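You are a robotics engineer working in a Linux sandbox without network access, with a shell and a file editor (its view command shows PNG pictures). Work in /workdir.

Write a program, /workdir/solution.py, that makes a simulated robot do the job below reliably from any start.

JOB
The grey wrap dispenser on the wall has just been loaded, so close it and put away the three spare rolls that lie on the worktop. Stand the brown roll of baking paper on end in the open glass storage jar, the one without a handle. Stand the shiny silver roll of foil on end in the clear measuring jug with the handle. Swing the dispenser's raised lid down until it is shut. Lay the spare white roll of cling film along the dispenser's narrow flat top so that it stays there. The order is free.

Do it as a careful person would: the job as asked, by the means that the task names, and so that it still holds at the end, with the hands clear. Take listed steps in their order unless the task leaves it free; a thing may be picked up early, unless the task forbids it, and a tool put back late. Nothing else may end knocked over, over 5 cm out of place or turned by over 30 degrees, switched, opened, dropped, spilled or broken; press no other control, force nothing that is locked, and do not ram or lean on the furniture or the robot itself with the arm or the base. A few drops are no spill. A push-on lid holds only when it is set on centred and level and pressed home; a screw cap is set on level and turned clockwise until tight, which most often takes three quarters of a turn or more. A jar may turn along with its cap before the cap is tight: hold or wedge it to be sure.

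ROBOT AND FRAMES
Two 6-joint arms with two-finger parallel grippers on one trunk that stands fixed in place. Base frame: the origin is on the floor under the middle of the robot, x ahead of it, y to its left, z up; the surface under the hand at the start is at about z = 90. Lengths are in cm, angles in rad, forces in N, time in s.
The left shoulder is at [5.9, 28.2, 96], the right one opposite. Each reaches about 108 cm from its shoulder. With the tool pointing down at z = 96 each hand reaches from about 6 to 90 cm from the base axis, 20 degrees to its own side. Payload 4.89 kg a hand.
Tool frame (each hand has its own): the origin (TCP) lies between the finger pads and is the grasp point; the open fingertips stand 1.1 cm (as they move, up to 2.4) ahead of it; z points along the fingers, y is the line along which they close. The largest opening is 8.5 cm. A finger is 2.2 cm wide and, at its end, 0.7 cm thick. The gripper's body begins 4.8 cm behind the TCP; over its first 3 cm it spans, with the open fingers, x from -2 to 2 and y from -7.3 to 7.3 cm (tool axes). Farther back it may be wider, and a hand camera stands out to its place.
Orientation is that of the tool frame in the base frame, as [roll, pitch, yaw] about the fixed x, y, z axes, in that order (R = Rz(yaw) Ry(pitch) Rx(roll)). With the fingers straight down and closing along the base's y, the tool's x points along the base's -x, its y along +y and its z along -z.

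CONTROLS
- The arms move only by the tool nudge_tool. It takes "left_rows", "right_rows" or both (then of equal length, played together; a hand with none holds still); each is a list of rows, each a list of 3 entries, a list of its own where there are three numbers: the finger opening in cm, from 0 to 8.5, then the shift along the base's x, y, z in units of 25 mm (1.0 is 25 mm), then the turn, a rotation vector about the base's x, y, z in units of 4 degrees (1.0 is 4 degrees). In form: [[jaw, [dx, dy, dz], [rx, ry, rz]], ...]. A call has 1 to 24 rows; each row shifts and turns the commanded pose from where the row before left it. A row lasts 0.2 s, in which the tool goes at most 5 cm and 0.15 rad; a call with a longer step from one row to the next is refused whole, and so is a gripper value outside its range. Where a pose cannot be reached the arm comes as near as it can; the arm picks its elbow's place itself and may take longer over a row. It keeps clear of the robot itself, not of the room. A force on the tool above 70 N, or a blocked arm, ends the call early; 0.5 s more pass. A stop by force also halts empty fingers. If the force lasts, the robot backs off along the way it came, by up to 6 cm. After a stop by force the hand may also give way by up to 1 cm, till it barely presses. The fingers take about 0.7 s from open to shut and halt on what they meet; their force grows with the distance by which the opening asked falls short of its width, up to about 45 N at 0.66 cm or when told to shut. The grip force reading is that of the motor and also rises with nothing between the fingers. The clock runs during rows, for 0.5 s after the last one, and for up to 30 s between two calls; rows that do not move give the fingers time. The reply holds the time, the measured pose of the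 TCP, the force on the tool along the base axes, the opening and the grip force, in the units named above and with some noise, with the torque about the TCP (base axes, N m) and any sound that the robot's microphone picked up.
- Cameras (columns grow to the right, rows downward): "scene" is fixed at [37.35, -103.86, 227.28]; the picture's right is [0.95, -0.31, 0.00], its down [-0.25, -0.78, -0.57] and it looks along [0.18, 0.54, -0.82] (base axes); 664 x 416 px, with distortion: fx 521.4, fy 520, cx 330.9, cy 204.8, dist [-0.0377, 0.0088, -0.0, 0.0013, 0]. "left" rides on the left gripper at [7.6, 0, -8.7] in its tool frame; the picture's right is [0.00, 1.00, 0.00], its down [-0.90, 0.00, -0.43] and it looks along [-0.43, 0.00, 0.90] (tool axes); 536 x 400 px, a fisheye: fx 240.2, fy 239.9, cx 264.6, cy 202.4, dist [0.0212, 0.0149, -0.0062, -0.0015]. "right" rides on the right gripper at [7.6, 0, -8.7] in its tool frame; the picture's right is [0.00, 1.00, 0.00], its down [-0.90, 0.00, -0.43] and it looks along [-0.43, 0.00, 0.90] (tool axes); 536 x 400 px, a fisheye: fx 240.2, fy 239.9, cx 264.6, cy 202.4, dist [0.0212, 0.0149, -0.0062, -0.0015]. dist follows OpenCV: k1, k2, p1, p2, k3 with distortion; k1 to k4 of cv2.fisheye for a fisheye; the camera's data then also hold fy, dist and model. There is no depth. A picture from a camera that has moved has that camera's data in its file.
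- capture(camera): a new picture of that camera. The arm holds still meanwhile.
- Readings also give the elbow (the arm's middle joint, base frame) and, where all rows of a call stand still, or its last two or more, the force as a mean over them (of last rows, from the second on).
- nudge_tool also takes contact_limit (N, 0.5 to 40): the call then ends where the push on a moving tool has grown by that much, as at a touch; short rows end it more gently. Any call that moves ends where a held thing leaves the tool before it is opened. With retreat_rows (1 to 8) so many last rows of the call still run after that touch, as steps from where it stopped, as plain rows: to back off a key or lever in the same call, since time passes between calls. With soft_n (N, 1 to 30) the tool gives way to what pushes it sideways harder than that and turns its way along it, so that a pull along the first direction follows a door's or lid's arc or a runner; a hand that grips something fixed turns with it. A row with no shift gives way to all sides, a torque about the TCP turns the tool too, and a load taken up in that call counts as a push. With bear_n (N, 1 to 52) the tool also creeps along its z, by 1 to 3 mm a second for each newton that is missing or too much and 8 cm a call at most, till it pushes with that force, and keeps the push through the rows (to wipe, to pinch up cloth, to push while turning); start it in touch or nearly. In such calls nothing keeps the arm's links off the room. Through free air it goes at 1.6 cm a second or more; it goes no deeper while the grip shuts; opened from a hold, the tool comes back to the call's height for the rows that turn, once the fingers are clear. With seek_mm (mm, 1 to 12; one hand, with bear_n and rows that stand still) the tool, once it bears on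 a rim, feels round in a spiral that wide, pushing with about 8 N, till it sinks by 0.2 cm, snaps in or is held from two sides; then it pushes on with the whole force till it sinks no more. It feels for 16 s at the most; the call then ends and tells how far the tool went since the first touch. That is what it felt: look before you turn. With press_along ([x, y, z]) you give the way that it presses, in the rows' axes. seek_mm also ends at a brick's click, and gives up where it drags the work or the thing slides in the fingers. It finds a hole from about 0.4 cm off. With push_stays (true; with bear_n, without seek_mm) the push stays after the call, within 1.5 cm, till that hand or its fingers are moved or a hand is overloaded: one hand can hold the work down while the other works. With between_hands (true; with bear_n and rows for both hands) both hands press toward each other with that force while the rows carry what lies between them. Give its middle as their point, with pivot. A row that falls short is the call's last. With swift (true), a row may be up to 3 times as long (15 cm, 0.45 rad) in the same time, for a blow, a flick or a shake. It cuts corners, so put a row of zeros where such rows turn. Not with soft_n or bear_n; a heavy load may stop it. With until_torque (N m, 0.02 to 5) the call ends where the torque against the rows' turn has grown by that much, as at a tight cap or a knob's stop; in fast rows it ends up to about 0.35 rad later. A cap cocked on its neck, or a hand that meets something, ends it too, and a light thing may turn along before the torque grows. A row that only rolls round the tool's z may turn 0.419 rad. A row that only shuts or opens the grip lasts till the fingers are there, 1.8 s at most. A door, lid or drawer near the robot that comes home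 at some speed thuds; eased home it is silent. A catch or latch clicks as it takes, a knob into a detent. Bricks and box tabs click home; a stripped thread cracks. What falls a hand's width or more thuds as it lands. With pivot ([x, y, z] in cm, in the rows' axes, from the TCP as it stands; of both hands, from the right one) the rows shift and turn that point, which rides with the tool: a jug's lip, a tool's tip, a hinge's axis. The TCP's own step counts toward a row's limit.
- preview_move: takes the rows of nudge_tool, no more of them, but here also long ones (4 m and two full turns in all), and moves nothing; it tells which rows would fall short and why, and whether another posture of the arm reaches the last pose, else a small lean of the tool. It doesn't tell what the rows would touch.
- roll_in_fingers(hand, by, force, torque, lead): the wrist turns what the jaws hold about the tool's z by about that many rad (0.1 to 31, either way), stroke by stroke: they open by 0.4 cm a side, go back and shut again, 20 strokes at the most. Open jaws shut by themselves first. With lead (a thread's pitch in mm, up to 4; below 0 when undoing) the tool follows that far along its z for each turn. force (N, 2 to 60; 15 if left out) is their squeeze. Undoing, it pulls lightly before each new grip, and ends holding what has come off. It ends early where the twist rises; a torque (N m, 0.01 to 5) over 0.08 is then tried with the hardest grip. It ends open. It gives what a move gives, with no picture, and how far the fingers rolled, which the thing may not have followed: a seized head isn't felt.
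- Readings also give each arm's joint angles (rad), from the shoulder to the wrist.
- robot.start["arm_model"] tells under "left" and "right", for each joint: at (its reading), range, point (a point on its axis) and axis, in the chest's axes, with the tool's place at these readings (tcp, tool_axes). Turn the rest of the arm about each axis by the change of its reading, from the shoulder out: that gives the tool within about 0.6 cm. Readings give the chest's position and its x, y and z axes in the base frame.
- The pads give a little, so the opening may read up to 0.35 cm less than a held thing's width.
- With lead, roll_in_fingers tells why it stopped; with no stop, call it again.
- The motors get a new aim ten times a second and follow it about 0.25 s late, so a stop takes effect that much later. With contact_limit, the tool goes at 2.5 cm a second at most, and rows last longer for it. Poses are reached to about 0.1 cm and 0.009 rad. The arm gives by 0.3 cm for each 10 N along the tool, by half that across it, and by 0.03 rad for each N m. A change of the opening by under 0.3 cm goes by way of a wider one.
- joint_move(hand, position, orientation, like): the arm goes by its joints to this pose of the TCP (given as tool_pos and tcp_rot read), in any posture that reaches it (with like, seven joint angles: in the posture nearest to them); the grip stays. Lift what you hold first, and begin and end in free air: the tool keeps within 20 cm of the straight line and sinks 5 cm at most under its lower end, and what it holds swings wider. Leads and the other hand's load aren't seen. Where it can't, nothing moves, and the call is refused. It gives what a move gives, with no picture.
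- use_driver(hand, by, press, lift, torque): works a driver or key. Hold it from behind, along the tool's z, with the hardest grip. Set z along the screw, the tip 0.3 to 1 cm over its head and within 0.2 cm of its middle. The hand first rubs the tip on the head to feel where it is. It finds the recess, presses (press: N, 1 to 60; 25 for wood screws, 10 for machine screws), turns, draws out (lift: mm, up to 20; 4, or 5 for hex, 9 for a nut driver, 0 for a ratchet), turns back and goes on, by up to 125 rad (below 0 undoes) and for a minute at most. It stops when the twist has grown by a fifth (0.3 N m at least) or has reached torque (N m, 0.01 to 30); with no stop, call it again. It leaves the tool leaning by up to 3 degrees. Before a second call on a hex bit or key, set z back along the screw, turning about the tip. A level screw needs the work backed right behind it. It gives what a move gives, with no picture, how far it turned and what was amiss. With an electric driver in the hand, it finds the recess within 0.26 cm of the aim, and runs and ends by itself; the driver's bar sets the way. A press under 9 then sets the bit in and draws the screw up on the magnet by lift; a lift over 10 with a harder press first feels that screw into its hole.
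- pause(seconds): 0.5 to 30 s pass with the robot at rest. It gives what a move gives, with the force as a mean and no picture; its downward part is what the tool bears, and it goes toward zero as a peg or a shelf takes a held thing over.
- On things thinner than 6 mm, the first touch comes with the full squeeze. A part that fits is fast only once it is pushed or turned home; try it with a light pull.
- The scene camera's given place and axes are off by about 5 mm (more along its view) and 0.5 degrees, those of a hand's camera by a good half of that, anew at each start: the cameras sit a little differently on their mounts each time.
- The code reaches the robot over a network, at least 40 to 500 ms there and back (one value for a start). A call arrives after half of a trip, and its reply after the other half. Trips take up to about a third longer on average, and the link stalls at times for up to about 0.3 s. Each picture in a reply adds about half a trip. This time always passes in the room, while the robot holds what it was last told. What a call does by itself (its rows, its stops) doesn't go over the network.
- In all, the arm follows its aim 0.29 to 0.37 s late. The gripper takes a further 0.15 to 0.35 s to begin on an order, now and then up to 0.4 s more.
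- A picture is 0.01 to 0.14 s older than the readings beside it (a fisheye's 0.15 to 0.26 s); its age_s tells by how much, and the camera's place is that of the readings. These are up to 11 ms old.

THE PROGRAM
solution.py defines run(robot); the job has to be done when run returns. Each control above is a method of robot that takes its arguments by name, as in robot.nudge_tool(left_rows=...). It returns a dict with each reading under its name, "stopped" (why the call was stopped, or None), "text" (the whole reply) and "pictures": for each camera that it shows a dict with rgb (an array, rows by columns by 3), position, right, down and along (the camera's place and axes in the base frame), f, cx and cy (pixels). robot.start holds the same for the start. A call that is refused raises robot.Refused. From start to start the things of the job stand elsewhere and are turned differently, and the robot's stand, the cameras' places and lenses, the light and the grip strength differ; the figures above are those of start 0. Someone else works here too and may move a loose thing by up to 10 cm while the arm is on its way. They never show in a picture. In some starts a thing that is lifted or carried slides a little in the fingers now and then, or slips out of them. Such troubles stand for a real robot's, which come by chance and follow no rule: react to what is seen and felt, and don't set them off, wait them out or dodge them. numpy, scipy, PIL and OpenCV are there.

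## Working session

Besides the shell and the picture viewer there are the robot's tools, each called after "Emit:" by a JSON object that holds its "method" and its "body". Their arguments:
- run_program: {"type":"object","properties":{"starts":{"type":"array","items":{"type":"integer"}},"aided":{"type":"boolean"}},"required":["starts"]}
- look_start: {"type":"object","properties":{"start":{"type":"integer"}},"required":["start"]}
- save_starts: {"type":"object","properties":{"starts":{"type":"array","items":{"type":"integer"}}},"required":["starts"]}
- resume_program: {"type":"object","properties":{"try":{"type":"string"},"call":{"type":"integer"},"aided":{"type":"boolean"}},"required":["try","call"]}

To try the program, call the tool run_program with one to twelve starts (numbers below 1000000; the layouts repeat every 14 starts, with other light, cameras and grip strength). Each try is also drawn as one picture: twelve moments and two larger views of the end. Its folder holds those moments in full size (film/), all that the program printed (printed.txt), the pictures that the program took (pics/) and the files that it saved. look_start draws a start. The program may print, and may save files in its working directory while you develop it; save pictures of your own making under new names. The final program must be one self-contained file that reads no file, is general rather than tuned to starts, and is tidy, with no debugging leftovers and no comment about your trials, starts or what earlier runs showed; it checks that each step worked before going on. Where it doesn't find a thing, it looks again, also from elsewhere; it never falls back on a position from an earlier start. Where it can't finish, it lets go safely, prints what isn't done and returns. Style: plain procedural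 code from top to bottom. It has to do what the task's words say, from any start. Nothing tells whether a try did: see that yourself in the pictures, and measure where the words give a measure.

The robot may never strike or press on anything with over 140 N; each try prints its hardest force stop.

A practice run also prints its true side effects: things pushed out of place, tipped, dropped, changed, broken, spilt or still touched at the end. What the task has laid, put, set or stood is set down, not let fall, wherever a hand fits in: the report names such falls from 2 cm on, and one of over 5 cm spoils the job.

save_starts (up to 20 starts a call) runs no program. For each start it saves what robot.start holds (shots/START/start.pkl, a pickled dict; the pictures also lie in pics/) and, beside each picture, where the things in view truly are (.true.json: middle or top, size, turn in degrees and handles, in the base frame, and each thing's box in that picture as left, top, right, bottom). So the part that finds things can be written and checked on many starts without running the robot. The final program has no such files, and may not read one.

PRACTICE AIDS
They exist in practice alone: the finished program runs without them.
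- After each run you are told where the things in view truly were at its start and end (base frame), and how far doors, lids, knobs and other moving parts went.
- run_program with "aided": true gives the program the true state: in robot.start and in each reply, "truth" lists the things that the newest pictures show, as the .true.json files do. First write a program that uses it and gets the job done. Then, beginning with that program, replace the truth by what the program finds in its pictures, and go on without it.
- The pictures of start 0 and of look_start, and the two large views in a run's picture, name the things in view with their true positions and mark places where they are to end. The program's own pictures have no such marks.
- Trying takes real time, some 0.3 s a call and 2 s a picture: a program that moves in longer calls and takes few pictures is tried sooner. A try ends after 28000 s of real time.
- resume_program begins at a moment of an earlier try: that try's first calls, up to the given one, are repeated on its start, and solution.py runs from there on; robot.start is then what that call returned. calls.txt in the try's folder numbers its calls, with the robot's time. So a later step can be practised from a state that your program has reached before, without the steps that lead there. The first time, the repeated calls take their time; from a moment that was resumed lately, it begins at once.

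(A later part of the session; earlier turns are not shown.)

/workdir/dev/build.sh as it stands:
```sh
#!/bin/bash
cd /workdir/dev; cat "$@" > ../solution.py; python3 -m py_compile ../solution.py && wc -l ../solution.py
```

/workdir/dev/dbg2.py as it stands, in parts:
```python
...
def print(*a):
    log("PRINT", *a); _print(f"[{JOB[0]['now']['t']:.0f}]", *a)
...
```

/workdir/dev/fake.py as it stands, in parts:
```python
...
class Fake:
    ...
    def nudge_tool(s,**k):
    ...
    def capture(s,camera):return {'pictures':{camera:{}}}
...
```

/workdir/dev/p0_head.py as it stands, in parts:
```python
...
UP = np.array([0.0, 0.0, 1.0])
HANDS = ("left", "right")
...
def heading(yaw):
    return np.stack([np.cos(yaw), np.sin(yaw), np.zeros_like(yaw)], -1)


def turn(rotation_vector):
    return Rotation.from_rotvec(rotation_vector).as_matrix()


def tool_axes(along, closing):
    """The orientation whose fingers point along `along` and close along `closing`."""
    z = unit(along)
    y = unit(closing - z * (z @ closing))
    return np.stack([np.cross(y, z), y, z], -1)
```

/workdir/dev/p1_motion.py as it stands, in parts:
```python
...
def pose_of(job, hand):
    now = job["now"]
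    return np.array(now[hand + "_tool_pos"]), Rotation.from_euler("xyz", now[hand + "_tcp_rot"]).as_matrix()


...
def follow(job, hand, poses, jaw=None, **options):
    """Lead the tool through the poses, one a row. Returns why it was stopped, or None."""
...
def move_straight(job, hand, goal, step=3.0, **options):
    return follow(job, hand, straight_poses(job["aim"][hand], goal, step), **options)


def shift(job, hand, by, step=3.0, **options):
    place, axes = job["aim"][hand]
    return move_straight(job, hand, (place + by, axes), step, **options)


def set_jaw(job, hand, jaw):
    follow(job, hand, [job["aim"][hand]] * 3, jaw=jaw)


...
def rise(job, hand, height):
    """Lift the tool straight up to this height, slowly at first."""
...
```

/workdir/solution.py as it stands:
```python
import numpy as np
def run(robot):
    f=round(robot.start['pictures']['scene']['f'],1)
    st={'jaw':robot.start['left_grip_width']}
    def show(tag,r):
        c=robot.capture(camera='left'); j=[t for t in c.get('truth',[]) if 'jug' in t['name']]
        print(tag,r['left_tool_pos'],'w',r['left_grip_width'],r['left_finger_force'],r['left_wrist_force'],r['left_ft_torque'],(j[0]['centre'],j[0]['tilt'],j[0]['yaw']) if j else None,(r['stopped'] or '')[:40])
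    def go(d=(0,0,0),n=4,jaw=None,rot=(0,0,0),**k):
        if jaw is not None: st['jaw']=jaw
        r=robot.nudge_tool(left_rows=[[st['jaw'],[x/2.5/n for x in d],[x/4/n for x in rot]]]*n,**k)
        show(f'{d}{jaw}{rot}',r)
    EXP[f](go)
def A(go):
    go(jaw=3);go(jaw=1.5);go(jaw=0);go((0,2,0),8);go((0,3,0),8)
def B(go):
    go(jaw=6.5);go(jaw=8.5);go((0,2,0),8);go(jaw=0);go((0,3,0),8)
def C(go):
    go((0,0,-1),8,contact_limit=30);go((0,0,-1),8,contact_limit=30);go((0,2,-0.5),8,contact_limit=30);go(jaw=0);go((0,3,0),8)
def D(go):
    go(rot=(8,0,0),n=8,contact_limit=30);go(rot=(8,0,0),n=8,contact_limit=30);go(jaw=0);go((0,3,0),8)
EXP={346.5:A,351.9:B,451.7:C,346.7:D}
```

Emit:
{"method": "run_program", "body": {"starts": [3,17,31,45], "aided": true}}

```text
start 3: the program ran to its end; ended at 26 s after 10 calls; force stops 0; side effects: jug was pushed out of place; jug is still touched; picture: runs/021_start3/film.png
truly, at the start (base frame, cm): new baking paper roll middle [46.0, 58.0, 91.7], turned -176.0 degrees; glass storage jar middle [34.6, 74.0, 98.2], turned 137.0 degrees; new kitchen foil roll middle [50.0, 37.0, 91.7], turned -178.0 degrees; measuring jug middle [35.2, 19.1, 97.5], turned 0.0 degrees; dispenser lid middle [88.2, 50.7, 130.3], turned to 101.7 degrees (shut 0.0, open 102.0); new cling film roll middle [66.0, 48.0, 91.7], turned 0.0 degrees; dispenser top top [96.9, 50.7, 132.0], turned -90.0 degrees; cherry tomato middle [64.4, 20.9, 92.2], turned -10.0 degrees; top right kitchen unit drawer middle [57.1, 40.4, 77.7], slid to 0.0 (shut 0.0, open 57.5); cereal bowl middle [66.0, 20.0, 93.4], turned -90.0 degrees; kitchen scale middle [66.0, -33.0, 90.9], turned -93.0 degrees; cherry tomato middle [66.0, 18.1, 92.2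], turned -90.0 degrees; cherry tomato middle [67.6, 20.9, 92.2], turned -50.0 degrees; dial middle [64.0, -52.0, 94.8], turned to 0.0 degrees (shut 0.0, open 355.0); kitchen timer middle [64.0, -52.0, 91.7], turned -105.0 degrees; mug middle [73.5, -17.0, 94.7], turned 10.0 degrees
truly, at the end (base frame, cm): new baking paper roll middle [46.0, 58.0, 91.7], turned -176.0 degrees; glass storage jar middle [34.6, 74.0, 98.2], turned 137.0 degrees; new kitchen foil roll middle [50.0, 37.0, 91.7], turned -178.0 degrees; measuring jug middle [35.2, 24.4, 97.5], turned 0.0 degrees; dispenser lid middle [88.2, 50.7, 130.3], turned to 101.7 degrees (shut 0.0, open 102.0); new cling film roll middle [66.0, 48.0, 91.7], turned 0.0 degrees; dispenser top top [96.9, 50.7, 132.0], turned -90.0 degrees; top right kitchen unit drawer middle [57.1, 40.4, 77.7], slid to 0.0 (shut 0.0, open 57.5); cherry tomato middle [64.4, 20.9, 92.2], turned -10.0 degrees; kitchen scale middle [66.0, -33.0, 90.9], turned -93.0 degrees; cereal bowl middle [66.0, 20.0, 93.4], turned -90.0 degrees; cherry tomato middle [66.0, 18.1, 92.2], turned -90.0 degrees; cherry tomato middle [67.6, 20.9, 92.2], turned -50.0 degrees; dial middle [64.0, -52.0, 94.8], turned to 0.0 degrees (shut 0.0, open 355.0); kitchen timer middle [64.0, -52.0, 91.7], turned -105.0 degrees; mug middle [73.5, -17.0, 94.7], turned 10.0 degrees
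truly, parts that move: dispenser lid turns from 0 (shut) to 102 (open) degrees: 101.7 at the start, 101.7 to 101.7 on the way, 101.7 at the end; top right kitchen unit drawer slides from 0 (shut) to 575 (open) mm: 0 at the start, 0 to 0 on the way, 0 at the end; dial turns from 0 (shut) to 355 (open) degrees: 0 at the start, 0 to 0 on the way, 0 at the end
(0, 0, 0)3(0, 0, 0) [33.81, 28.38, 97.65] w 4.36 34.9 [-0.1, -1.3, 2.0] [-0.34, -0.01, -0.02] ([35.1, 19.2, 97.5], 3, 0.0) 
(0, 0, 0)1.5(0, 0, 0) [33.81, 28.36, 97.68] w 4.33 35.0 [0.0, -1.2, 2.9] [-0.52, -0.09, 0.02] ([35.1, 19.3, 97.5], 3, 0.0) 
(0, 0, 0)0(0, 0, 0) [33.8, 28.36, 97.7] w 4.27 35.1 [-0.6, 0.0, 3.7] [-0.57, 0.05, -0.05] ([35.2, 19.3, 97.5], 3, 0.0) 
(0, 2, 0)None(0, 0, 0) [33.83, 30.4, 97.75] w 4.27 35.1 [-0.3, -0.4, 3.0] [-0.53, 0.02, 0.06] ([35.2, 21.4, 97.5], 3, 0.0) 
(0, 3, 0)None(0, 0, 0) [33.82, 33.41, 97.69] w 4.21 34.9 [-1.1, -1.4, 3.6] [-0.75, 0.0, -0.01] ([35.2, 24.4, 97.5], 3, 0.0)

start 17: the program ran to its end; ended at 24 s after 10 calls; force stops 0; side effects: jug was pushed out of place; jug is still touched; picture: runs/021_start17/film.png
truly, at the start (base frame, cm): new baking paper roll middle [46.0, 58.0, 91.7], turned -176.0 degrees; glass storage jar middle [34.6, 74.0, 98.2], turned 137.0 degrees; new kitchen foil roll middle [50.0, 37.0, 91.7], turned -178.0 degrees; measuring jug middle [35.2, 19.1, 97.5], turned 0.0 degrees; dispenser lid middle [88.2, 50.7, 130.3], turned to 101.7 degrees (shut 0.0, open 102.0); new cling film roll middle [66.0, 48.0, 91.7], turned 0.0 degrees; dispenser top top [96.9, 50.7, 132.0], turned -90.0 degrees; cherry tomato middle [64.4, 20.9, 92.2], turned -10.0 degrees; top right kitchen unit drawer middle [57.1, 40.4,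 77.7], slid to 0.0 (shut 0.0, open 57.5); cereal bowl middle [66.0, 20.0, 93.4], turned -90.0 degrees; kitchen scale middle [66.0, -33.0, 90.9], turned -93.0 degrees; cherry tomato middle [66.0, 18.1, 92.2], turned -90.0 degrees; cherry tomato middle [67.6, 20.9, 92.2], turned -50.0 degrees; dial middle [64.0, -52.0, 94.8], turned to 0.0 degrees (shut 0.0, open 355.0); kitchen timer middle [64.0, -52.0, 91.7], turned -105.0 degrees; mug middle [73.5, -17.0, 94.7], turned 10.0 degrees
truly, at the end (base frame, cm): new baking paper roll middle [46.0, 58.0, 91.7], turned -176.0 degrees; glass storage jar middle [34.6, 74.0, 98.2], turned 137.0 degrees; new kitchen foil roll middle [50.0, 37.0, 91.7], turned -178.0 degrees; measuring jug middle [35.1, 24.4, 97.5], turned 0.0 degrees; dispenser lid middle [88.2, 50.7, 130.3], turned to 101.7 degrees (shut 0.0, open 102.0); new cling film roll middle [66.0, 48.0, 91.7], turned 0.0 degrees; dispenser top top [96.9, 50.7, 132.0], turned -90.0 degrees; top right kitchen unit drawer middle [57.1, 40.4, 77.7], slid to 0.0 (shut 0.0, open 57.5); cherry tomato middle [64.4, 20.9, 92.2], turned -10.0 degrees; kitchen scale middle [66.0, -33.0, 90.9], turned -93.0 degrees; cereal bowl middle [66.0, 20.0, 93.4], turned -90.0 degrees; cherry tomato middle [66.0, 18.1, 92.2], turned -90.0 degrees; cherry tomato middle [67.6, 20.9, 92.2], turned -50.0 degrees; dial middle [64.0, -52.0, 94.8], turned to 0.0 degrees (shut 0.0, open 355.0); kitchen timer middle [64.0, -52.0, 91.7], turned -105.0 degrees; mug middle [73.5, -17.0, 94.7], turned 10.0 degrees
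truly, parts that move: dispenser lid turns from 0 (shut) to 102 (open) degrees: 101.7 at the start, 101.7 to 101.7 on the way, 101.7 at the end; top right kitchen unit drawer slides from 0 (shut) to 575 (open) mm: 0 at the start, 0 to 0 on the way, 0 at the end; dial turns from 0 (shut) to 355 (open) degrees: 0 at the start, 0 to 0 on the way, 0 at the end
(0, 0, 0)6.5(0, 0, 0) [33.79, 28.43, 97.57] w 4.74 0.0 [-0.6, 0.1, -0.8] [0.11, 0.0, 0.0] ([35.1, 19.1, 97.4], 2, 0.0) 
(0, 0, 0)8.5(0, 0, 0) [33.8, 28.44, 97.53] w 4.91 0.0 [0.3, 0.7, -1.8] [0.21, 0.0, 0.03] ([35.1, 19.0, 97.5], 2, 0.0) 
(0, 2, 0)None(0, 0, 0) [33.86, 30.44, 97.68] w 4.96 0.1 [0.0, 0.7, -1.9] [0.09, 0.01, -0.02] ([35.2, 20.9, 97.6], 2, 0.0) 
(0, 0, 0)0(0, 0, 0) [33.87, 30.42, 97.73] w 4.42 42.9 [-0.2, -0.6, 0.6] [-0.27, -0.08, -0.01] ([35.2, 21.3, 97.5], 3, 0.0) 
(0, 3, 0)None(0, 0, 0) [33.77, 33.54, 97.67] w 4.36 43.0 [0.3, -1.5, 0.7] [-0.39, -0.04, 0.02] ([35.1, 24.4, 97.5], 3, 0.0)

start 31: the program ran to its end; ended at 22 s after 10 calls; force stops 0; side effects: jug is still touched; picture: runs/021_start31/film.png
truly, at the start (base frame, cm): new baking paper roll middle [46.0, 58.0, 91.7], turned -176.0 degrees; glass storage jar middle [34.6, 74.0, 98.2], turned 137.0 degrees; new kitchen foil roll middle [50.0, 37.0, 91.7], turned -178.0 degrees; measuring jug middle [35.2, 19.1, 97.5], turned 0.0 degrees; dispenser lid middle [88.2, 50.7, 130.3], turned to 101.7 degrees (shut 0.0, open 102.0); new cling film roll middle [66.0, 48.0, 91.7], turned 0.0 degrees; dispenser top top [96.9, 50.7, 132.0], turned -90.0 degrees; cherry tomato middle [64.4, 20.9, 92.2], turned -10.0 degrees; top right kitchen unit drawer middle [57.1, 40.4, 77.7], slid to 0.0 (shut 0.0, open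 57.5); cereal bowl middle [66.0, 20.0, 93.4], turned -90.0 degrees; kitchen scale middle [66.0, -33.0, 90.9], turned -93.0 degrees; cherry tomato middle [66.0, 18.1, 92.2], turned -90.0 degrees; cherry tomato middle [67.6, 20.9, 92.2], turned -50.0 degrees; dial middle [64.0, -52.0, 94.8], turned to 0.0 degrees (shut 0.0, open 355.0); kitchen timer middle [64.0, -52.0, 91.7], turned -105.0 degrees; mug middle [73.5, -17.0, 94.7], turned 10.0 degrees
truly, at the end (base frame, cm): new baking paper roll middle [46.0, 58.0, 91.7], turned -176.0 degrees; glass storage jar middle [34.6, 74.0, 98.2], turned 137.0 degrees; new kitchen foil roll middle [50.0, 37.0, 91.7], turned -178.0 degrees; measuring jug middle [35.5, 23.8, 97.4], turned 0.0 degrees; dispenser lid middle [88.2, 50.7, 130.3], turned to 101.7 degrees (shut 0.0, open 102.0); new cling film roll middle [66.0, 48.0, 91.7], turned 0.0 degrees; dispenser top top [96.9, 50.7, 132.0], turned -90.0 degrees; top right kitchen unit drawer middle [57.1, 40.4, 77.7], slid to 0.0 (shut 0.0, open 57.5); cherry tomato middle [64.4, 20.9, 92.2], turned -10.0 degrees; kitchen scale middle [66.0, -33.0, 90.9], turned -93.0 degrees; cereal bowl middle [66.0, 20.0, 93.4], turned -90.0 degrees; cherry tomato middle [66.0, 18.1, 92.2], turned -90.0 degrees; cherry tomato middle [67.6, 20.9, 92.2], turned -50.0 degrees; dial middle [64.0, -52.0, 94.8], turned to 0.0 degrees (shut 0.0, open 355.0); kitchen timer middle [64.0, -52.0, 91.7], turned -105.0 degrees; second right kitchen unit drawer middle [57.1, 40.4, 63.3], slid to 0.0 (shut 0.0, open 57.5)
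truly, parts that move: dispenser lid turns from 0 (shut) to 102 (open) degrees: 101.7 at the start, 101.7 to 101.7 on the way, 101.7 at the end; top right kitchen unit drawer slides from 0 (shut) to 575 (open) mm: 0 at the start, 0 to 0 on the way, 0 at the end; dial turns from 0 (shut) to 355 (open) degrees: 0 at the start, 0 to 0 on the way, 0 at the end; kitchen scale tare button slides from 0 (shut) to 2 (open) mm: -0 at the start, -0 to -0 on the way, -0 at the end; second right kitchen unit drawer slides from 0 (shut) to 575 (open) mm: 0 at the start, 0 to 0 on the way, 0 at the end
(0, 0, -1)None(0, 0, 0) [33.93, 28.4, 97.09] w 4.59 0.1 [-0.3, 0.2, 9.3] [-1.26, -0.04, -0.02] ([35.2, 19.1, 97.3], 1, 0.0) 
(0, 0, -1)None(0, 0, 0) [34.0, 28.35, 96.92] w 4.62 0.1 [-1.8, 4.3, 29.0] [-1.21, 0.16, -0.1] ([35.3, 19.0, 97.2], 0, 0.0) 
(0, 2, -0.5)None(0, 0, 0) [34.11, 29.86, 96.77] w 4.69 0.1 [-0.1, -10.4, 38.5] [-2.56, 0.23, 0.09] ([35.4, 20.6, 97.4], 2, 0.0) 
(0, 0, 0)0(0, 0, 0) [34.16, 29.99, 96.87] w 4.56 30.0 [-0.5, -5.0, 42.0] [-2.38, 0.33, 0.02] ([35.6, 20.7, 97.3], 1, 0.0) 
(0, 3, 0)None(0, 0, 0) [34.16, 32.97, 96.79] w 4.56 29.8 [0.4, -11.6, 41.2] [-2.75, 0.25, 0.09] ([35.5, 23.7, 97.4], 2, 0.0)

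start 45: the program ran to its end; ended at 14 s after 8 calls; force stops 0; side effects: jug is still touched; picture: runs/021_start45/film.png
truly, at the start (base frame, cm): new baking paper roll middle [46.0, 58.0, 91.7], turned -176.0 degrees; glass storage jar middle [34.6, 74.0, 98.2], turned 137.0 degrees; new kitchen foil roll middle [50.0, 37.0, 91.7], turned -178.0 degrees; measuring jug middle [35.2, 19.1, 97.5], turned 0.0 degrees; dispenser lid middle [88.2, 50.7, 130.3], turned to 101.7 degrees (shut 0.0, open 102.0); new cling film roll middle [66.0, 48.0, 91.7], turned 0.0 degrees; dispenser top top [96.9, 50.7, 132.0], turned -90.0 degrees; cherry tomato middle [64.4, 20.9, 92.2], turned -10.0 degrees; top right kitchen unit drawer middle [57.1, 40.4, 77.7], slid to 0.0 (shut 0.0, open 57.5); cereal bowl middle [66.0, 20.0, 93.4], turned -90.0 degrees; kitchen scale middle [66.0, -33.0, 90.9], turned -93.0 degrees; cherry tomato middle [66.0, 18.1, 92.2], turned -90.0 degrees; cherry tomato middle [67.6, 20.9, 92.2], turned -50.0 degrees; dial middle [64.0, -52.0, 94.8], turned to 0.0 degrees (shut 0.0, open 355.0); kitchen timer middle [64.0, -52.0, 91.7], turned -105.0 degrees; mug middle [73.5, -17.0, 94.7], turned 10.0 degrees
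truly, at the end (base frame, cm): new baking paper roll middle [46.0, 58.0, 91.7], turned -176.0 degrees; glass storage jar middle [34.6, 74.0, 98.2], turned 137.0 degrees; new kitchen foil roll middle [50.0, 37.0, 91.7], turned -178.0 degrees; measuring jug middle [35.5, 21.6, 97.9], turned 0.0 degrees; dispenser lid middle [88.2, 50.7, 130.3], turned to 101.7 degrees (shut 0.0, open 102.0); new cling film roll middle [66.0, 48.0, 91.7], turned 0.0 degrees; dispenser top top [96.9, 50.7, 132.0], turned -90.0 degrees; cherry tomato middle [64.4, 20.9, 92.2], turned -10.0 degrees; top right kitchen unit drawer middle [57.1, 40.4, 77.7], slid to 0.0 (shut 0.0, open 57.5); kitchen scale middle [66.0, -33.0, 90.9], turned -93.0 degrees; cereal bowl middle [66.0, 20.0, 93.4], turned -90.0 degrees; cherry tomato middle [66.0, 18.1, 92.2], turned -90.0 degrees; cherry tomato middle [67.6, 20.9, 92.2], turned -50.0 degrees; dial middle [64.0, -52.0, 94.8], turned to 0.0 degrees (shut 0.0, open 355.0); kitchen timer middle [64.0, -52.0, 91.7], turned -105.0 degrees; mug middle [73.5, -17.0, 94.7], turned 10.0 degrees
truly, parts that move: dispenser lid turns from 0 (shut) to 102 (open) degrees: 101.7 at the start, 101.7 to 101.7 on the way, 101.7 at the end; top right kitchen unit drawer slides from 0 (shut) to 575 (open) mm: 0 at the start, 0 to 0 on the way, 0 at the end; dial turns from 0 (shut) to 355 (open) degrees: 0 at the start, 0 to 0 on the way, 0 at the end
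(0, 0, 0)None(8, 0, 0) [33.89, 28.02, 98.35] w 4.61 0.1 [-1.2, -4.7, 16.0] [-2.57, 0.17, -0.2] ([35.1, 18.8, 97.7], 6, 0.0) 
(0, 0, 0)None(8, 0, 0) [34.09, 27.63, 99.18] w 4.69 0.1 [-4.3, -4.1, 35.7] [-4.98, 0.61, -0.58] ([35.2, 18.4, 97.9], 9, -1.0) 
(0, 0, 0)0(0, 0, 0) [34.15, 27.72, 99.21] w 4.58 35.0 [-3.6, -2.6, 37.2] [-4.95, 0.39, -0.33] ([35.3, 18.5, 97.9], 10, -1.0) 
(0, 3, 0)None(0, 0, 0) [34.21, 30.87, 99.22] w 4.58 35.1 [0.0, -9.1, 33.4] [-5.18, 0.02, -0.03] ([35.5, 21.6, 97.9], 10, 0.0)
```

```bash
cd /workdir/dev; cat > x0.py <<'E'
import numpy as np
from scipy.spatial.transform import Rotation as Ro
def run(robot):
    st={'jaw':robot.start['left_grip_width']}
    def show(tag,r):
        c=robot.capture(camera='left'); j=[t for t in c.get('truth',[]) if 'jug' in t['name']][0]
        R=Ro.from_euler('xyz',r['left_tcp_rot']).as_matrix()
        print(tag,int(r['t']),'rel',((np.array(j['centre'])-r['left_tool_pos'])@R).round(1),'z',r['left_tool_pos'][2],'w',r['left_grip_width'],r['left_wrist_force'],r['left_ft_torque'],j['tilt'],(r['stopped'] or '')[:20])
    def go(d=(0,0,0),n=4,jaw=None,rot=(0,0,0),quiet=False,**k):
        if jaw is not None: st['jaw']=jaw
        r=robot.nudge_tool(left_rows=[[st['jaw'],[x/2.5/n for x in d],[x/4/n for x in rot]]]*n,**k)
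        if not quiet: show(f'{d}{jaw}{rot}',r)
    show('0',robot.start)
    go((0,0,-2.6),12)
    for i in range(2):
        robot.pause(seconds=30); show('p',robot.pause(seconds=30))
    for i in range(3):
        go(rot=(0,6,0),quiet=True);go(rot=(0,-12,0),n=8,quiet=True);go(rot=(0,6,0),quiet=i<2)
    go((0,0,2.0),8)
    go(jaw=8.5)
    for i in range(2): show('open',robot.pause(seconds=30))
    go(jaw=0)
    for i in range(2): show('shut',robot.pause(seconds=30))
    for i in range(6):
        go(jaw=8.5,quiet=i<5);go(jaw=0,quiet=i<5)
E
cp x0.py ../solution.py
```

```text
(no output)
```

Emit:
{"method": "run_program", "body": {"starts": [3], "aided": true}}

```text
start 3: the program ran to its end; ended at 270 s after 47 calls; force stops 3, the hardest at 70 N; side effects: jug was pushed out of place; jug is still touched; picture: runs/022_start3/film.png
truly, at the start (base frame, cm): new baking paper roll middle [46.0, 58.0, 91.7], turned -176.0 degrees; glass storage jar middle [34.6, 74.0, 98.2], turned 137.0 degrees; new kitchen foil roll middle [50.0, 37.0, 91.7], turned -178.0 degrees; measuring jug middle [35.2, 19.1, 97.5], turned 0.0 degrees; dispenser lid middle [88.2, 50.7, 130.3], turned to 101.7 degrees (shut 0.0, open 102.0); new cling film roll middle [66.0, 48.0, 91.7], turned 0.0 degrees; dispenser top top [96.9, 50.7, 132.0], turned -90.0 degrees; cherry tomato middle [64.4, 20.9, 92.2], turned -10.0 degrees; top right kitchen unit drawer middle [57.1, 40.4, 77.7], slid to 0.0 (shut 0.0, open 57.5); cereal bowl middle [66.0, 20.0, 93.4], turned -90.0 degrees; kitchen scale middle [66.0, -33.0, 90.9], turned -93.0 degrees; cherry tomato middle [66.0, 18.1, 92.2], turned -90.0 degrees; cherry tomato middle [67.6, 20.9, 92.2], turned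 -50.0 degrees; dial middle [64.0, -52.0, 94.8], turned to 0.0 degrees (shut 0.0, open 355.0); kitchen timer middle [64.0, -52.0, 91.7], turned -105.0 degrees; mug middle [73.5, -17.0, 94.7], turned 10.0 degrees
truly, at the end (base frame, cm): new baking paper roll middle [46.0, 58.0, 91.7], turned -176.0 degrees; glass storage jar middle [34.6, 74.0, 98.2], turned 137.0 degrees; new kitchen foil roll middle [50.0, 37.0, 91.7], turned -178.0 degrees; measuring jug middle [36.1, 19.0, 98.7], turned -1.0 degrees; dispenser lid middle [88.2, 50.7, 130.3], turned to 101.7 degrees (shut 0.0, open 102.0); new cling film roll middle [66.0, 48.0, 91.7], turned 0.0 degrees; dispenser top top [96.9, 50.7, 132.0], turned -90.0 degrees; kitchen scale tare button middle [57.1, -38.1, 91.9], slid to -0.0 (shut 0.0, open 0.2); cereal bowl middle [66.0, 20.0, 93.4], turned -90.0 degrees; kitchen scale middle [66.0, -33.0, 90.9], turned -93.0 degrees; top right kitchen unit drawer middle [57.1, 40.4, 77.7], slid to 0.0 (shut 0.0, open 57.5); dial middle [64.0, -52.0, 94.8], turned to 0.0 degrees (shut 0.0, open 355.0); kitchen timer middle [64.0, -52.0, 91.7], turned -105.0 degrees; mug middle [73.5, -17.0, 94.7], turned 10.0 degrees; side plate middle [67.0, -2.0, 91.0], turned -70.0 degrees; tomato middle [68.0, -1.0, 93.1], turned -90.0 degrees
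truly, parts that move: dispenser lid turns from 0 (shut) to 102 (open) degrees: 101.7 at the start, 101.7 to 101.7 on the way, 101.7 at the end; top right kitchen unit drawer slides from 0 (shut) to 575 (open) mm: 0 at the start, 0 to 0 on the way, 0 at the end; dial turns from 0 (shut) to 355 (open) degrees: 0 at the start, 0 to 0 on the way, 0 at the end; kitchen scale tare button slides from 0 (shut) to 2 (open) mm: -0 at the start, -0 to -0 on the way, -0 at the end
0 0 rel [-1.2 -9.3  0.4] z 97.61 w 4.57 [1.2, -1.4, 4.4] [-0.59, -0.11, 0.06] 3 
(0, 0, -2.6)None(0, 0, 0) 4 rel [-1.3 -9.3  0.3] z 96.91 w 4.57 [-4.6, 8.3, 48.6] [-1.82, 0.4, -0.29] 0 
p 44 rel [-1.3 -9.5  0.2] z 96.9 w 4.93 [-0.2, 0.2, -1.3] [0.1, 0.06, -0.04] 2 
p 84 rel [-1.3 -9.6  0.1] z 96.94 w 4.97 [0.1, -0.3, -2.0] [0.07, -0.01, 0.01] 3 stopped (left hand):
(0, 0, 0)None(0, 6, 0) 103 rel [ -1.7 -10.9   3.2] z 99.43 w 4.69 [2.1, -0.2, 13.6] [-1.33, -0.27, 0.16] 24 
(0, 0, 2.0)None(0, 0, 0) 106 rel [-1.7 -9.9  4.4] z 100.84 w 4.66 [0.3, -0.6, -2.2] [0.2, -0.09, 0.08] 12 
(0, 0, 0)8.5(0, 0, 0) 108 rel [ -1.7 -11.9   3.2] z 100.9 w 8.55 [-0.9, 0.1, -1.1] [0.2, 0.12, -0.07] 12 
open 140 rel [ -1.8 -11.9   3.2] z 100.89 w 8.55 [0.9, 0.4, -2.2] [0.21, -0.24, 0.2] 11 
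open 171 rel [ -1.8 -11.8   3.3] z 100.9 w 8.55 [-1.2, -0.6, -1.4] [0.17, 0.03, 0.01] 11 
(0, 0, 0)0(0, 0, 0) 174 rel [-1.8 -8.2  4. ] z 100.88 w 0.11 [-0.4, 0.5, -1.7] [0.15, 0.0, -0.01] 17 
shut 205 rel [-1.7 -8.2  3.8] z 100.86 w 0.0 [-0.6, 0.4, -1.2] [0.17, 0.14, -0.11] 18 
shut 236 rel [-1.7 -8.2  3.7] z 100.87 w 0.0 [-0.5, -0.8, -1.2] [0.16, 0.04, 0.01] 18 
(0, 0, 0)8.5(0, 0, 0) 266 rel [ -1.8 -12.    3.2] z 100.9 w 8.55 [-0.1, 0.2, -1.7] [0.2, 0.02, -0.01] 13 
(0, 0, 0)0(0, 0, 0) 269 rel [-1.7 -8.3  3.6] z 100.84 w 0.0 [0.4, -0.4, -1.5] [0.17, 0.06, -0.07] 19
```

```bash
cd /workdir/runs/022_start3; cut -c1-220 calls.txt | head -30; ls pics | tr '\n' ' '; python3 - <<'E'
from PIL import Image
import glob
fs=sorted(glob.glob('pics/*left.png')); print(len(fs))
pick=[fs[i] for i in (2,4,5,6,7,10)]
im=Image.new('RGB',(536*3,800))
for i,f in enumerate(pick): im.paste(Image.open(f),(536*(i%3),400*(i//3)))
im.save('/tmp/m.png')
E
```

```text
1 0.2 s capture
2 4.5 s nudge_tool
3 4.8 s capture
4 13.5 s pause
5 44.2 s pause
6 44.5 s capture
7 75.4 s pause
8 84.6 s pause
9 85.0 s capture
10 86.8 s nudge_tool
11 89.3 s nudge_tool
12 91.6 s nudge_tool
13 93.2 s nudge_tool
14 95.8 s nudge_tool
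15 97.4 s nudge_tool
16 99.1 s nudge_tool
17 101.6 s nudge_tool
18 103.3 s nudge_tool
19 103.6 s capture
20 106.2 s nudge_tool
21 106.5 s capture
22 108.9 s nudge_tool
23 109.1 s capture
24 140.0 s pause
25 140.3 s capture
26 171.2 s pause
27 171.5 s capture
28 174.3 s nudge_tool
29 174.6 s capture
30 205.5 s pause
000_left.json 000_left.png 000_right.json 000_right.png 000_scene.json 000_scene.png 001_left.json 001_left.png 003_left.json 003_left.png 008_left.json 008_left.png 013_left.json 013_left.png 026_left.json 026_left.png 028_left.json 028_left.png 030_left.json 030_left.png 034_left.json 034_left.png 037_left.json 037_left.png 039_left.json 039_left.png 042_left.json 042_left.png 045_left.json 045_left.png 059_left.json 059_left.png 061_left.json 061_left.png 15
```

View /tmp/m.png

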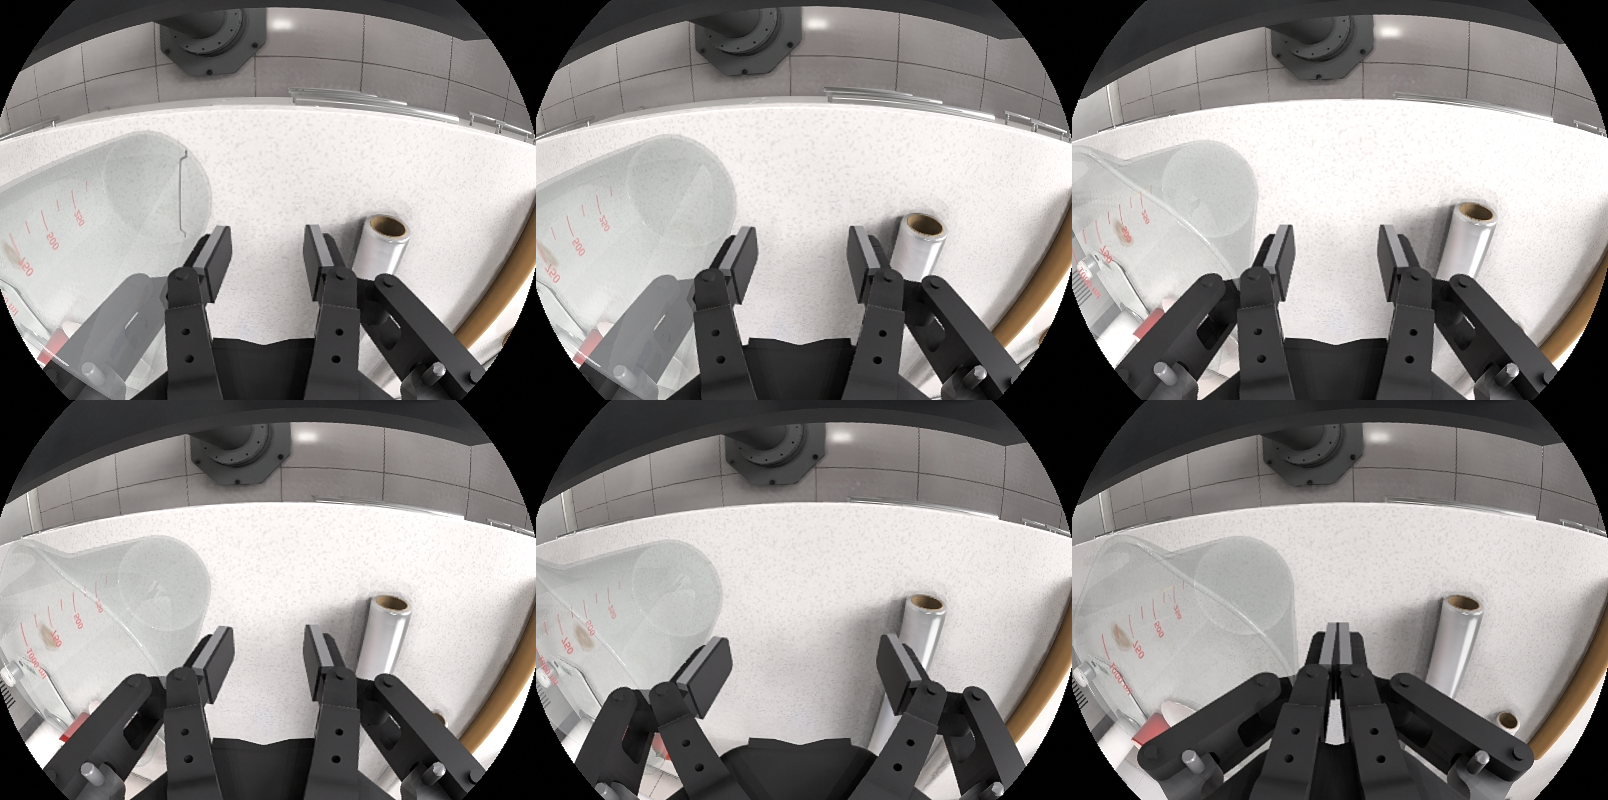

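```bash
cd /workdir/dev; cat > x1.py <<'E'

def run(robot):
    job = {"robot": robot, "now": robot.start, "vessels": {}, "rolls": {}, "held": {},
           "edge": {"inward": np.array([1.0, 0.0, 0.0]), "distance": 20.0}}
    job["aim"] = {hand: pose_of(job, hand) for hand in HANDS}
    job["jaw"] = {hand: min(8.5, robot.start[hand + "_grip_width"]) for hand in HANDS}
    f=round(robot.start['pictures']['scene']['f'],1)
    def show(tag):
        r=job["now"]
        c=robot.capture(camera='right'); j=[t for t in c.get('truth',[]) if 'jug' in t['name']][0]
        print(tag,int(r['t']),j['centre'],j['tilt'],'L',r['left_tool_pos'][2],r['left_grip_width'],r['left_wrist_force'],r['left_ft_torque'],'R',r['right_tool_pos'][2],r['right_grip_width'],r['right_wrist_force'][2],(r['stopped'] or '')[:30])
    rise(job,"right",118)
    out=heading(np.radians(-90.0))
    lean=np.radians(8)
    axes=tool_axes(-UP*np.cos(lean)-out*np.sin(lean),-out)
    place=np.array([33.8,19.1,102.5])+5.65*out
    print(move_straight(job,"right",(place-10*axes[:,2],axes),jaw=3.5), pose_of(job,"right")[0])
    print(move_straight(job,"right",(place,axes),step=0.5,contact_limit=5), pose_of(job,"right")[0])
    set_jaw(job,"right",0);show('pinch')
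    for i in range(9):
        if f==346.5:
            shift(job,"left",1.2*UP,step=0.2,contact_limit=30)
        else:
            p,a=job["aim"]["left"];p=p+1.0*UP
            follow(job,"left",[(p-UP*(1-(k+1)/16),turn([0,0.15*np.sin((k+1)*np.pi/8),0])@a) for k in range(16)])
        show(i)
E
./build.sh p0_head.py p1_motion.py x1.py
```

```text
388 ../solution.py
```

Emit:
{"method": "run_program", "body": {"starts": [3,17], "aided": true}}

```text
start 3: the program ran to its end; ended at 45 s after 23 calls; force stops 1, the hardest at 72 N; side effects: jug was pushed out of place; jug is still touched; picture: runs/023_start3/film.png
truly, at the start (base frame, cm): new baking paper roll middle [46.0, 58.0, 91.7], turned -176.0 degrees; glass storage jar middle [34.6, 74.0, 98.2], turned 137.0 degrees; new kitchen foil roll middle [50.0, 37.0, 91.7], turned -178.0 degrees; measuring jug middle [35.2, 19.1, 97.5], turned 0.0 degrees; dispenser lid middle [88.2, 50.7, 130.3], turned to 101.7 degrees (shut 0.0, open 102.0); new cling film roll middle [66.0, 48.0, 91.7], turned 0.0 degrees; dispenser top top [96.9, 50.7, 132.0], turned -90.0 degrees; cherry tomato middle [64.4, 20.9, 92.2], turned -10.0 degrees; top right kitchen unit drawer middle [57.1, 40.4, 77.7], slid to 0.0 (shut 0.0, open 57.5); cereal bowl middle [66.0, 20.0, 93.4], turned -90.0 degrees; kitchen scale middle [66.0, -33.0, 90.9], turned -93.0 degrees; cherry tomato middle [66.0, 18.1, 92.2], turned -90.0 degrees; cherry tomato middle [67.6, 20.9, 92.2], turned -50.0 degrees; dial middle [64.0, -52.0, 94.8], turned to 0.0 degrees (shut 0.0, open 355.0); kitchen timer middle [64.0, -52.0, 91.7], turned -105.0 degrees; mug middle [73.5, -17.0, 94.7], turned 10.0 degrees
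truly, at the end (base frame, cm): new baking paper roll middle [46.0, 58.0, 91.7], turned -176.0 degrees; glass storage jar middle [34.6, 74.0, 98.2], turned 137.0 degrees; new kitchen foil roll middle [50.0, 37.0, 91.7], turned -178.0 degrees; measuring jug middle [35.5, 19.2, 103.4], turned 1.0 degrees; dispenser lid middle [88.2, 50.7, 130.3], turned to 101.7 degrees (shut 0.0, open 102.0); new cling film roll middle [66.0, 48.0, 91.7], turned 0.0 degrees; dispenser top top [96.9, 50.7, 132.0], turned -90.0 degrees; cherry tomato middle [64.4, 20.9, 92.2], turned -10.0 degrees; cereal bowl middle [66.0, 20.0, 93.4], turned -90.0 degrees; cherry tomato middle [66.0, 18.1, 92.2], turned -90.0 degrees; cherry tomato middle [67.6, 20.9, 92.2], turned -50.0 degrees; top right kitchen unit drawer middle [57.1, 40.4, 77.7], slid to 0.0 (shut 0.0, open 57.5); tomato middle [68.0, -1.0, 93.1], turned -90.0 degrees; side plate middle [67.0, -2.0, 91.0], turned -70.0 degrees
truly, parts that move: dispenser lid turns from 0 (shut) to 102 (open) degrees: 101.7 at the start, 101.7 to 101.7 on the way, 101.7 at the end; top right kitchen unit drawer slides from 0 (shut) to 575 (open) mm: 0 at the start, 0 to 0 on the way, 0 at the end; dial turns from 0 (shut) to 355 (open) degrees: 0 at the start, 0 to 0 on the way, 0 at the end; second right kitchen unit drawer slides from 0 (shut) to 575 (open) mm: 0 at the start, 0 to 0 on the way, 0 at the end
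None [ 33.74  12.1  112.31]
None [ 33.79  13.44 102.31]
pinch 14 [35.1, 19.1, 97.4] 2 L 97.58 4.89 [0.9, 5.3, -1.2] [0.37, 0.09, -0.14] R 102.19 0.52 -0.3 
0 17 [35.1, 19.3, 98.1] 4 L 98.53 4.69 [2.2, 4.4, -9.3] [0.97, 0.17, 0.02] R 102.63 0.52 7.7 
1 19 [35.1, 19.4, 98.7] 6 L 99.42 4.66 [3.5, 7.5, -17.3] [1.85, 0.08, 0.04] R 103.08 0.52 16.4 
2 23 [35.1, 19.6, 99.3] 8 L 100.29 4.63 [3.1, 7.9, -25.4] [2.82, 0.0, 0.1] R 103.49 0.57 24.3 
3 26 [35.1, 19.7, 99.9] 10 L 101.22 4.64 [4.5, 9.1, -32.6] [3.71, -0.02, 0.16] R 103.86 0.69 30.8 
4 30 [35.2, 19.7, 100.6] 12 L 102.27 4.58 [4.2, 14.4, -41.9] [5.11, -0.03, 0.26] R 104.25 0.87 40.4 
5 34 [35.2, 19.6, 101.6] 12 L 103.31 4.56 [4.4, 8.4, -42.4] [5.22, 0.21, 0.37] R 104.26 0.87 41.1 
6 37 [35.2, 19.4, 102.5] 13 L 104.24 4.46 [3.4, 18.3, -49.3] [5.8, -0.08, 0.19] R 104.67 0.85 47.9 
7 42 [35.4, 19.3, 103.1] 13 L 104.97 4.43 [2.5, 25.3, -60.9] [7.46, -0.37, 0.2] R 105.21 0.87 58.8 
8 44 [35.5, 19.2, 103.4] 12 L 105.27 4.77 [1.8, 5.6, -2.5] [-0.58, 0.09, 0.07] R 105.32 0.81 0.8 stopped in row 5 (left hand):

start 17: the program ran to its end; ended at 58 s after 23 calls; force stops 0; side effects: jug was pushed out of place; jug is still touched; picture: runs/023_start17/film.png
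truly, at the start (base frame, cm): new baking paper roll middle [46.0, 58.0, 91.7], turned -176.0 degrees; glass storage jar middle [34.6, 74.0, 98.2], turned 137.0 degrees; new kitchen foil roll middle [50.0, 37.0, 91.7], turned -178.0 degrees; measuring jug middle [35.2, 19.1, 97.5], turned 0.0 degrees; dispenser lid middle [88.2, 50.7, 130.3], turned to 101.7 degrees (shut 0.0, open 102.0); new cling film roll middle [66.0, 48.0, 91.7], turned 0.0 degrees; dispenser top top [96.9, 50.7, 132.0], turned -90.0 degrees; cherry tomato middle [64.4, 20.9, 92.2], turned -10.0 degrees; top right kitchen unit drawer middle [57.1, 40.4, 77.7], slid to 0.0 (shut 0.0, open 57.5); cereal bowl middle [66.0, 20.0, 93.4], turned -90.0 degrees; kitchen scale middle [66.0, -33.0, 90.9], turned -93.0 degrees; cherry tomato middle [66.0, 18.1, 92.2], turned -90.0 degrees; cherry tomato middle [67.6, 20.9, 92.2], turned -50.0 degrees; dial middle [64.0, -52.0, 94.8], turned to 0.0 degrees (shut 0.0, open 355.0); kitchen timer middle [64.0, -52.0, 91.7], turned -105.0 degrees; mug middle [73.5, -17.0, 94.7], turned 10.0 degrees
truly, at the end (base frame, cm): new baking paper roll middle [46.0, 58.0, 91.7], turned -176.0 degrees; glass storage jar middle [34.6, 74.0, 98.2], turned 137.0 degrees; new kitchen foil roll middle [50.0, 37.0, 91.7], turned -178.0 degrees; measuring jug middle [35.4, 19.3, 103.5], turned 2.0 degrees; dispenser lid middle [88.2, 50.7, 130.3], turned to 101.7 degrees (shut 0.0, open 102.0); new cling film roll middle [66.0, 48.0, 91.7], turned 0.0 degrees; dispenser top top [96.9, 50.7, 132.0], turned -90.0 degrees; cherry tomato middle [64.4, 20.9, 92.2], turned -10.0 degrees; cereal bowl middle [66.0, 20.0, 93.4], turned -90.0 degrees; cherry tomato middle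 [66.0, 18.1, 92.2], turned -90.0 degrees; cherry tomato middle [67.6, 20.9, 92.2], turned -50.0 degrees; top right kitchen unit drawer middle [57.1, 40.4, 77.7], slid to 0.0 (shut 0.0, open 57.5); tomato middle [68.0, -1.0, 93.1], turned -90.0 degrees; side plate middle [67.0, -2.0, 91.0], turned -70.0 degrees
truly, parts that move: dispenser lid turns from 0 (shut) to 102 (open) degrees: 101.7 at the start, 101.7 to 101.7 on the way, 101.7 at the end; top right kitchen unit drawer slides from 0 (shut) to 575 (open) mm: 0 at the start, 0 to 0 on the way, 0 at the end; dial turns from 0 (shut) to 355 (open) degrees: 0 at the start, 0 to 0 on the way, 0 at the end; second right kitchen unit drawer slides from 0 (shut) to 575 (open) mm: 0 at the start, 0 to 0 on the way, 0 at the end
None [ 33.98  12.09 112.33]
None [ 33.83  13.43 102.48]
pinch 13 [35.1, 19.1, 97.5] 2 L 97.61 4.92 [2.0, 4.6, -0.3] [0.42, 0.12, -0.14] R 102.35 0.5 -0.4 
0 17 [35.1, 19.2, 98.0] 4 L 98.4 4.71 [2.2, 5.9, -7.4] [1.01, -0.3, -0.15] R 102.66 0.5 5.9 
1 22 [35.1, 19.4, 98.5] 5 L 99.11 4.79 [3.8, 3.2, -12.8] [1.67, -0.13, 0.09] R 102.98 0.5 10.7 
2 27 [35.2, 19.4, 99.2] 6 L 99.95 4.74 [4.0, 7.0, -20.5] [2.19, -0.2, 0.06] R 103.36 0.5 18.9 
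3 32 [35.2, 19.4, 99.7] 7 L 100.55 4.78 [4.7, 10.2, -24.5] [2.67, -0.4, 0.23] R 103.56 0.59 23.2 
4 37 [35.2, 19.5, 100.4] 8 L 101.42 4.78 [5.0, 6.9, -29.3] [3.13, -0.46, 0.25] R 103.82 0.59 28.1 
5 43 [35.4, 19.5, 101.2] 9 L 102.38 4.78 [3.0, 4.1, -33.5] [3.76, -0.61, 0.26] R 104.03 0.58 31.8 
6 48 [35.4, 19.5, 101.9] 10 L 103.2 4.73 [3.3, 4.2, -35.7] [3.9, -0.5, 0.36] R 104.15 0.62 33.7 
7 53 [35.4, 19.4, 102.8] 11 L 104.19 4.73 [4.6, 1.4, -39.7] [4.57, -0.47, 0.56] R 104.36 0.69 37.5 
8 58 [35.4, 19.4, 103.5] 11 L 105.0 4.7 [5.1, 4.6, -47.6] [5.42, -0.37, 0.61] R 104.77 0.69 45.6
```

```bash
cd /workdir/dev; cat > x0.py <<'E'
import numpy as np
from scipy.spatial.transform import Rotation as Ro
def run(robot):
    f=round(robot.start['pictures']['scene']['f'],1)
    st={'jaw':robot.start['left_grip_width']}
    def show(tag,r):
        c=robot.capture(camera='left'); j=[t for t in c.get('truth',[]) if 'jug' in t['name']][0]
        R=Ro.from_euler('xyz',r['left_tcp_rot']).as_matrix()
        print(tag,'rel',((np.array(j['centre'])-r['left_tool_pos'])@R).round(1),'z',r['left_tool_pos'][2],R[:2,2].round(2),'w',r['left_grip_width'],r['left_wrist_force'],r['left_ft_torque'],j['tilt'],(r['stopped'] or '')[:110])
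    def go(d=(0,0,0),n=4,jaw=None,rot=(0,0,0),quiet=False,**k):
        if jaw is not None: st['jaw']=jaw
        r=robot.nudge_tool(left_rows=[[st['jaw'],[x/2.5/n for x in d],[x/4/n for x in rot]]]*n,**k)
        if not quiet: show(f'{rot}',r)
    if f==346.5:
        go((0,0,-2.6),12)
        show('p',robot.pause(seconds=15))
        for i in range(3):
            go(rot=(0,6,0));go(rot=(0,-12,0),n=8);go(rot=(0,6,0))
    else:
        for a in (12,-24,30,-36,42,-48,24):
            go(rot=(0,a,0),n=16)
E
cp x0.py ../solution.py
```

```text
(no output)
```

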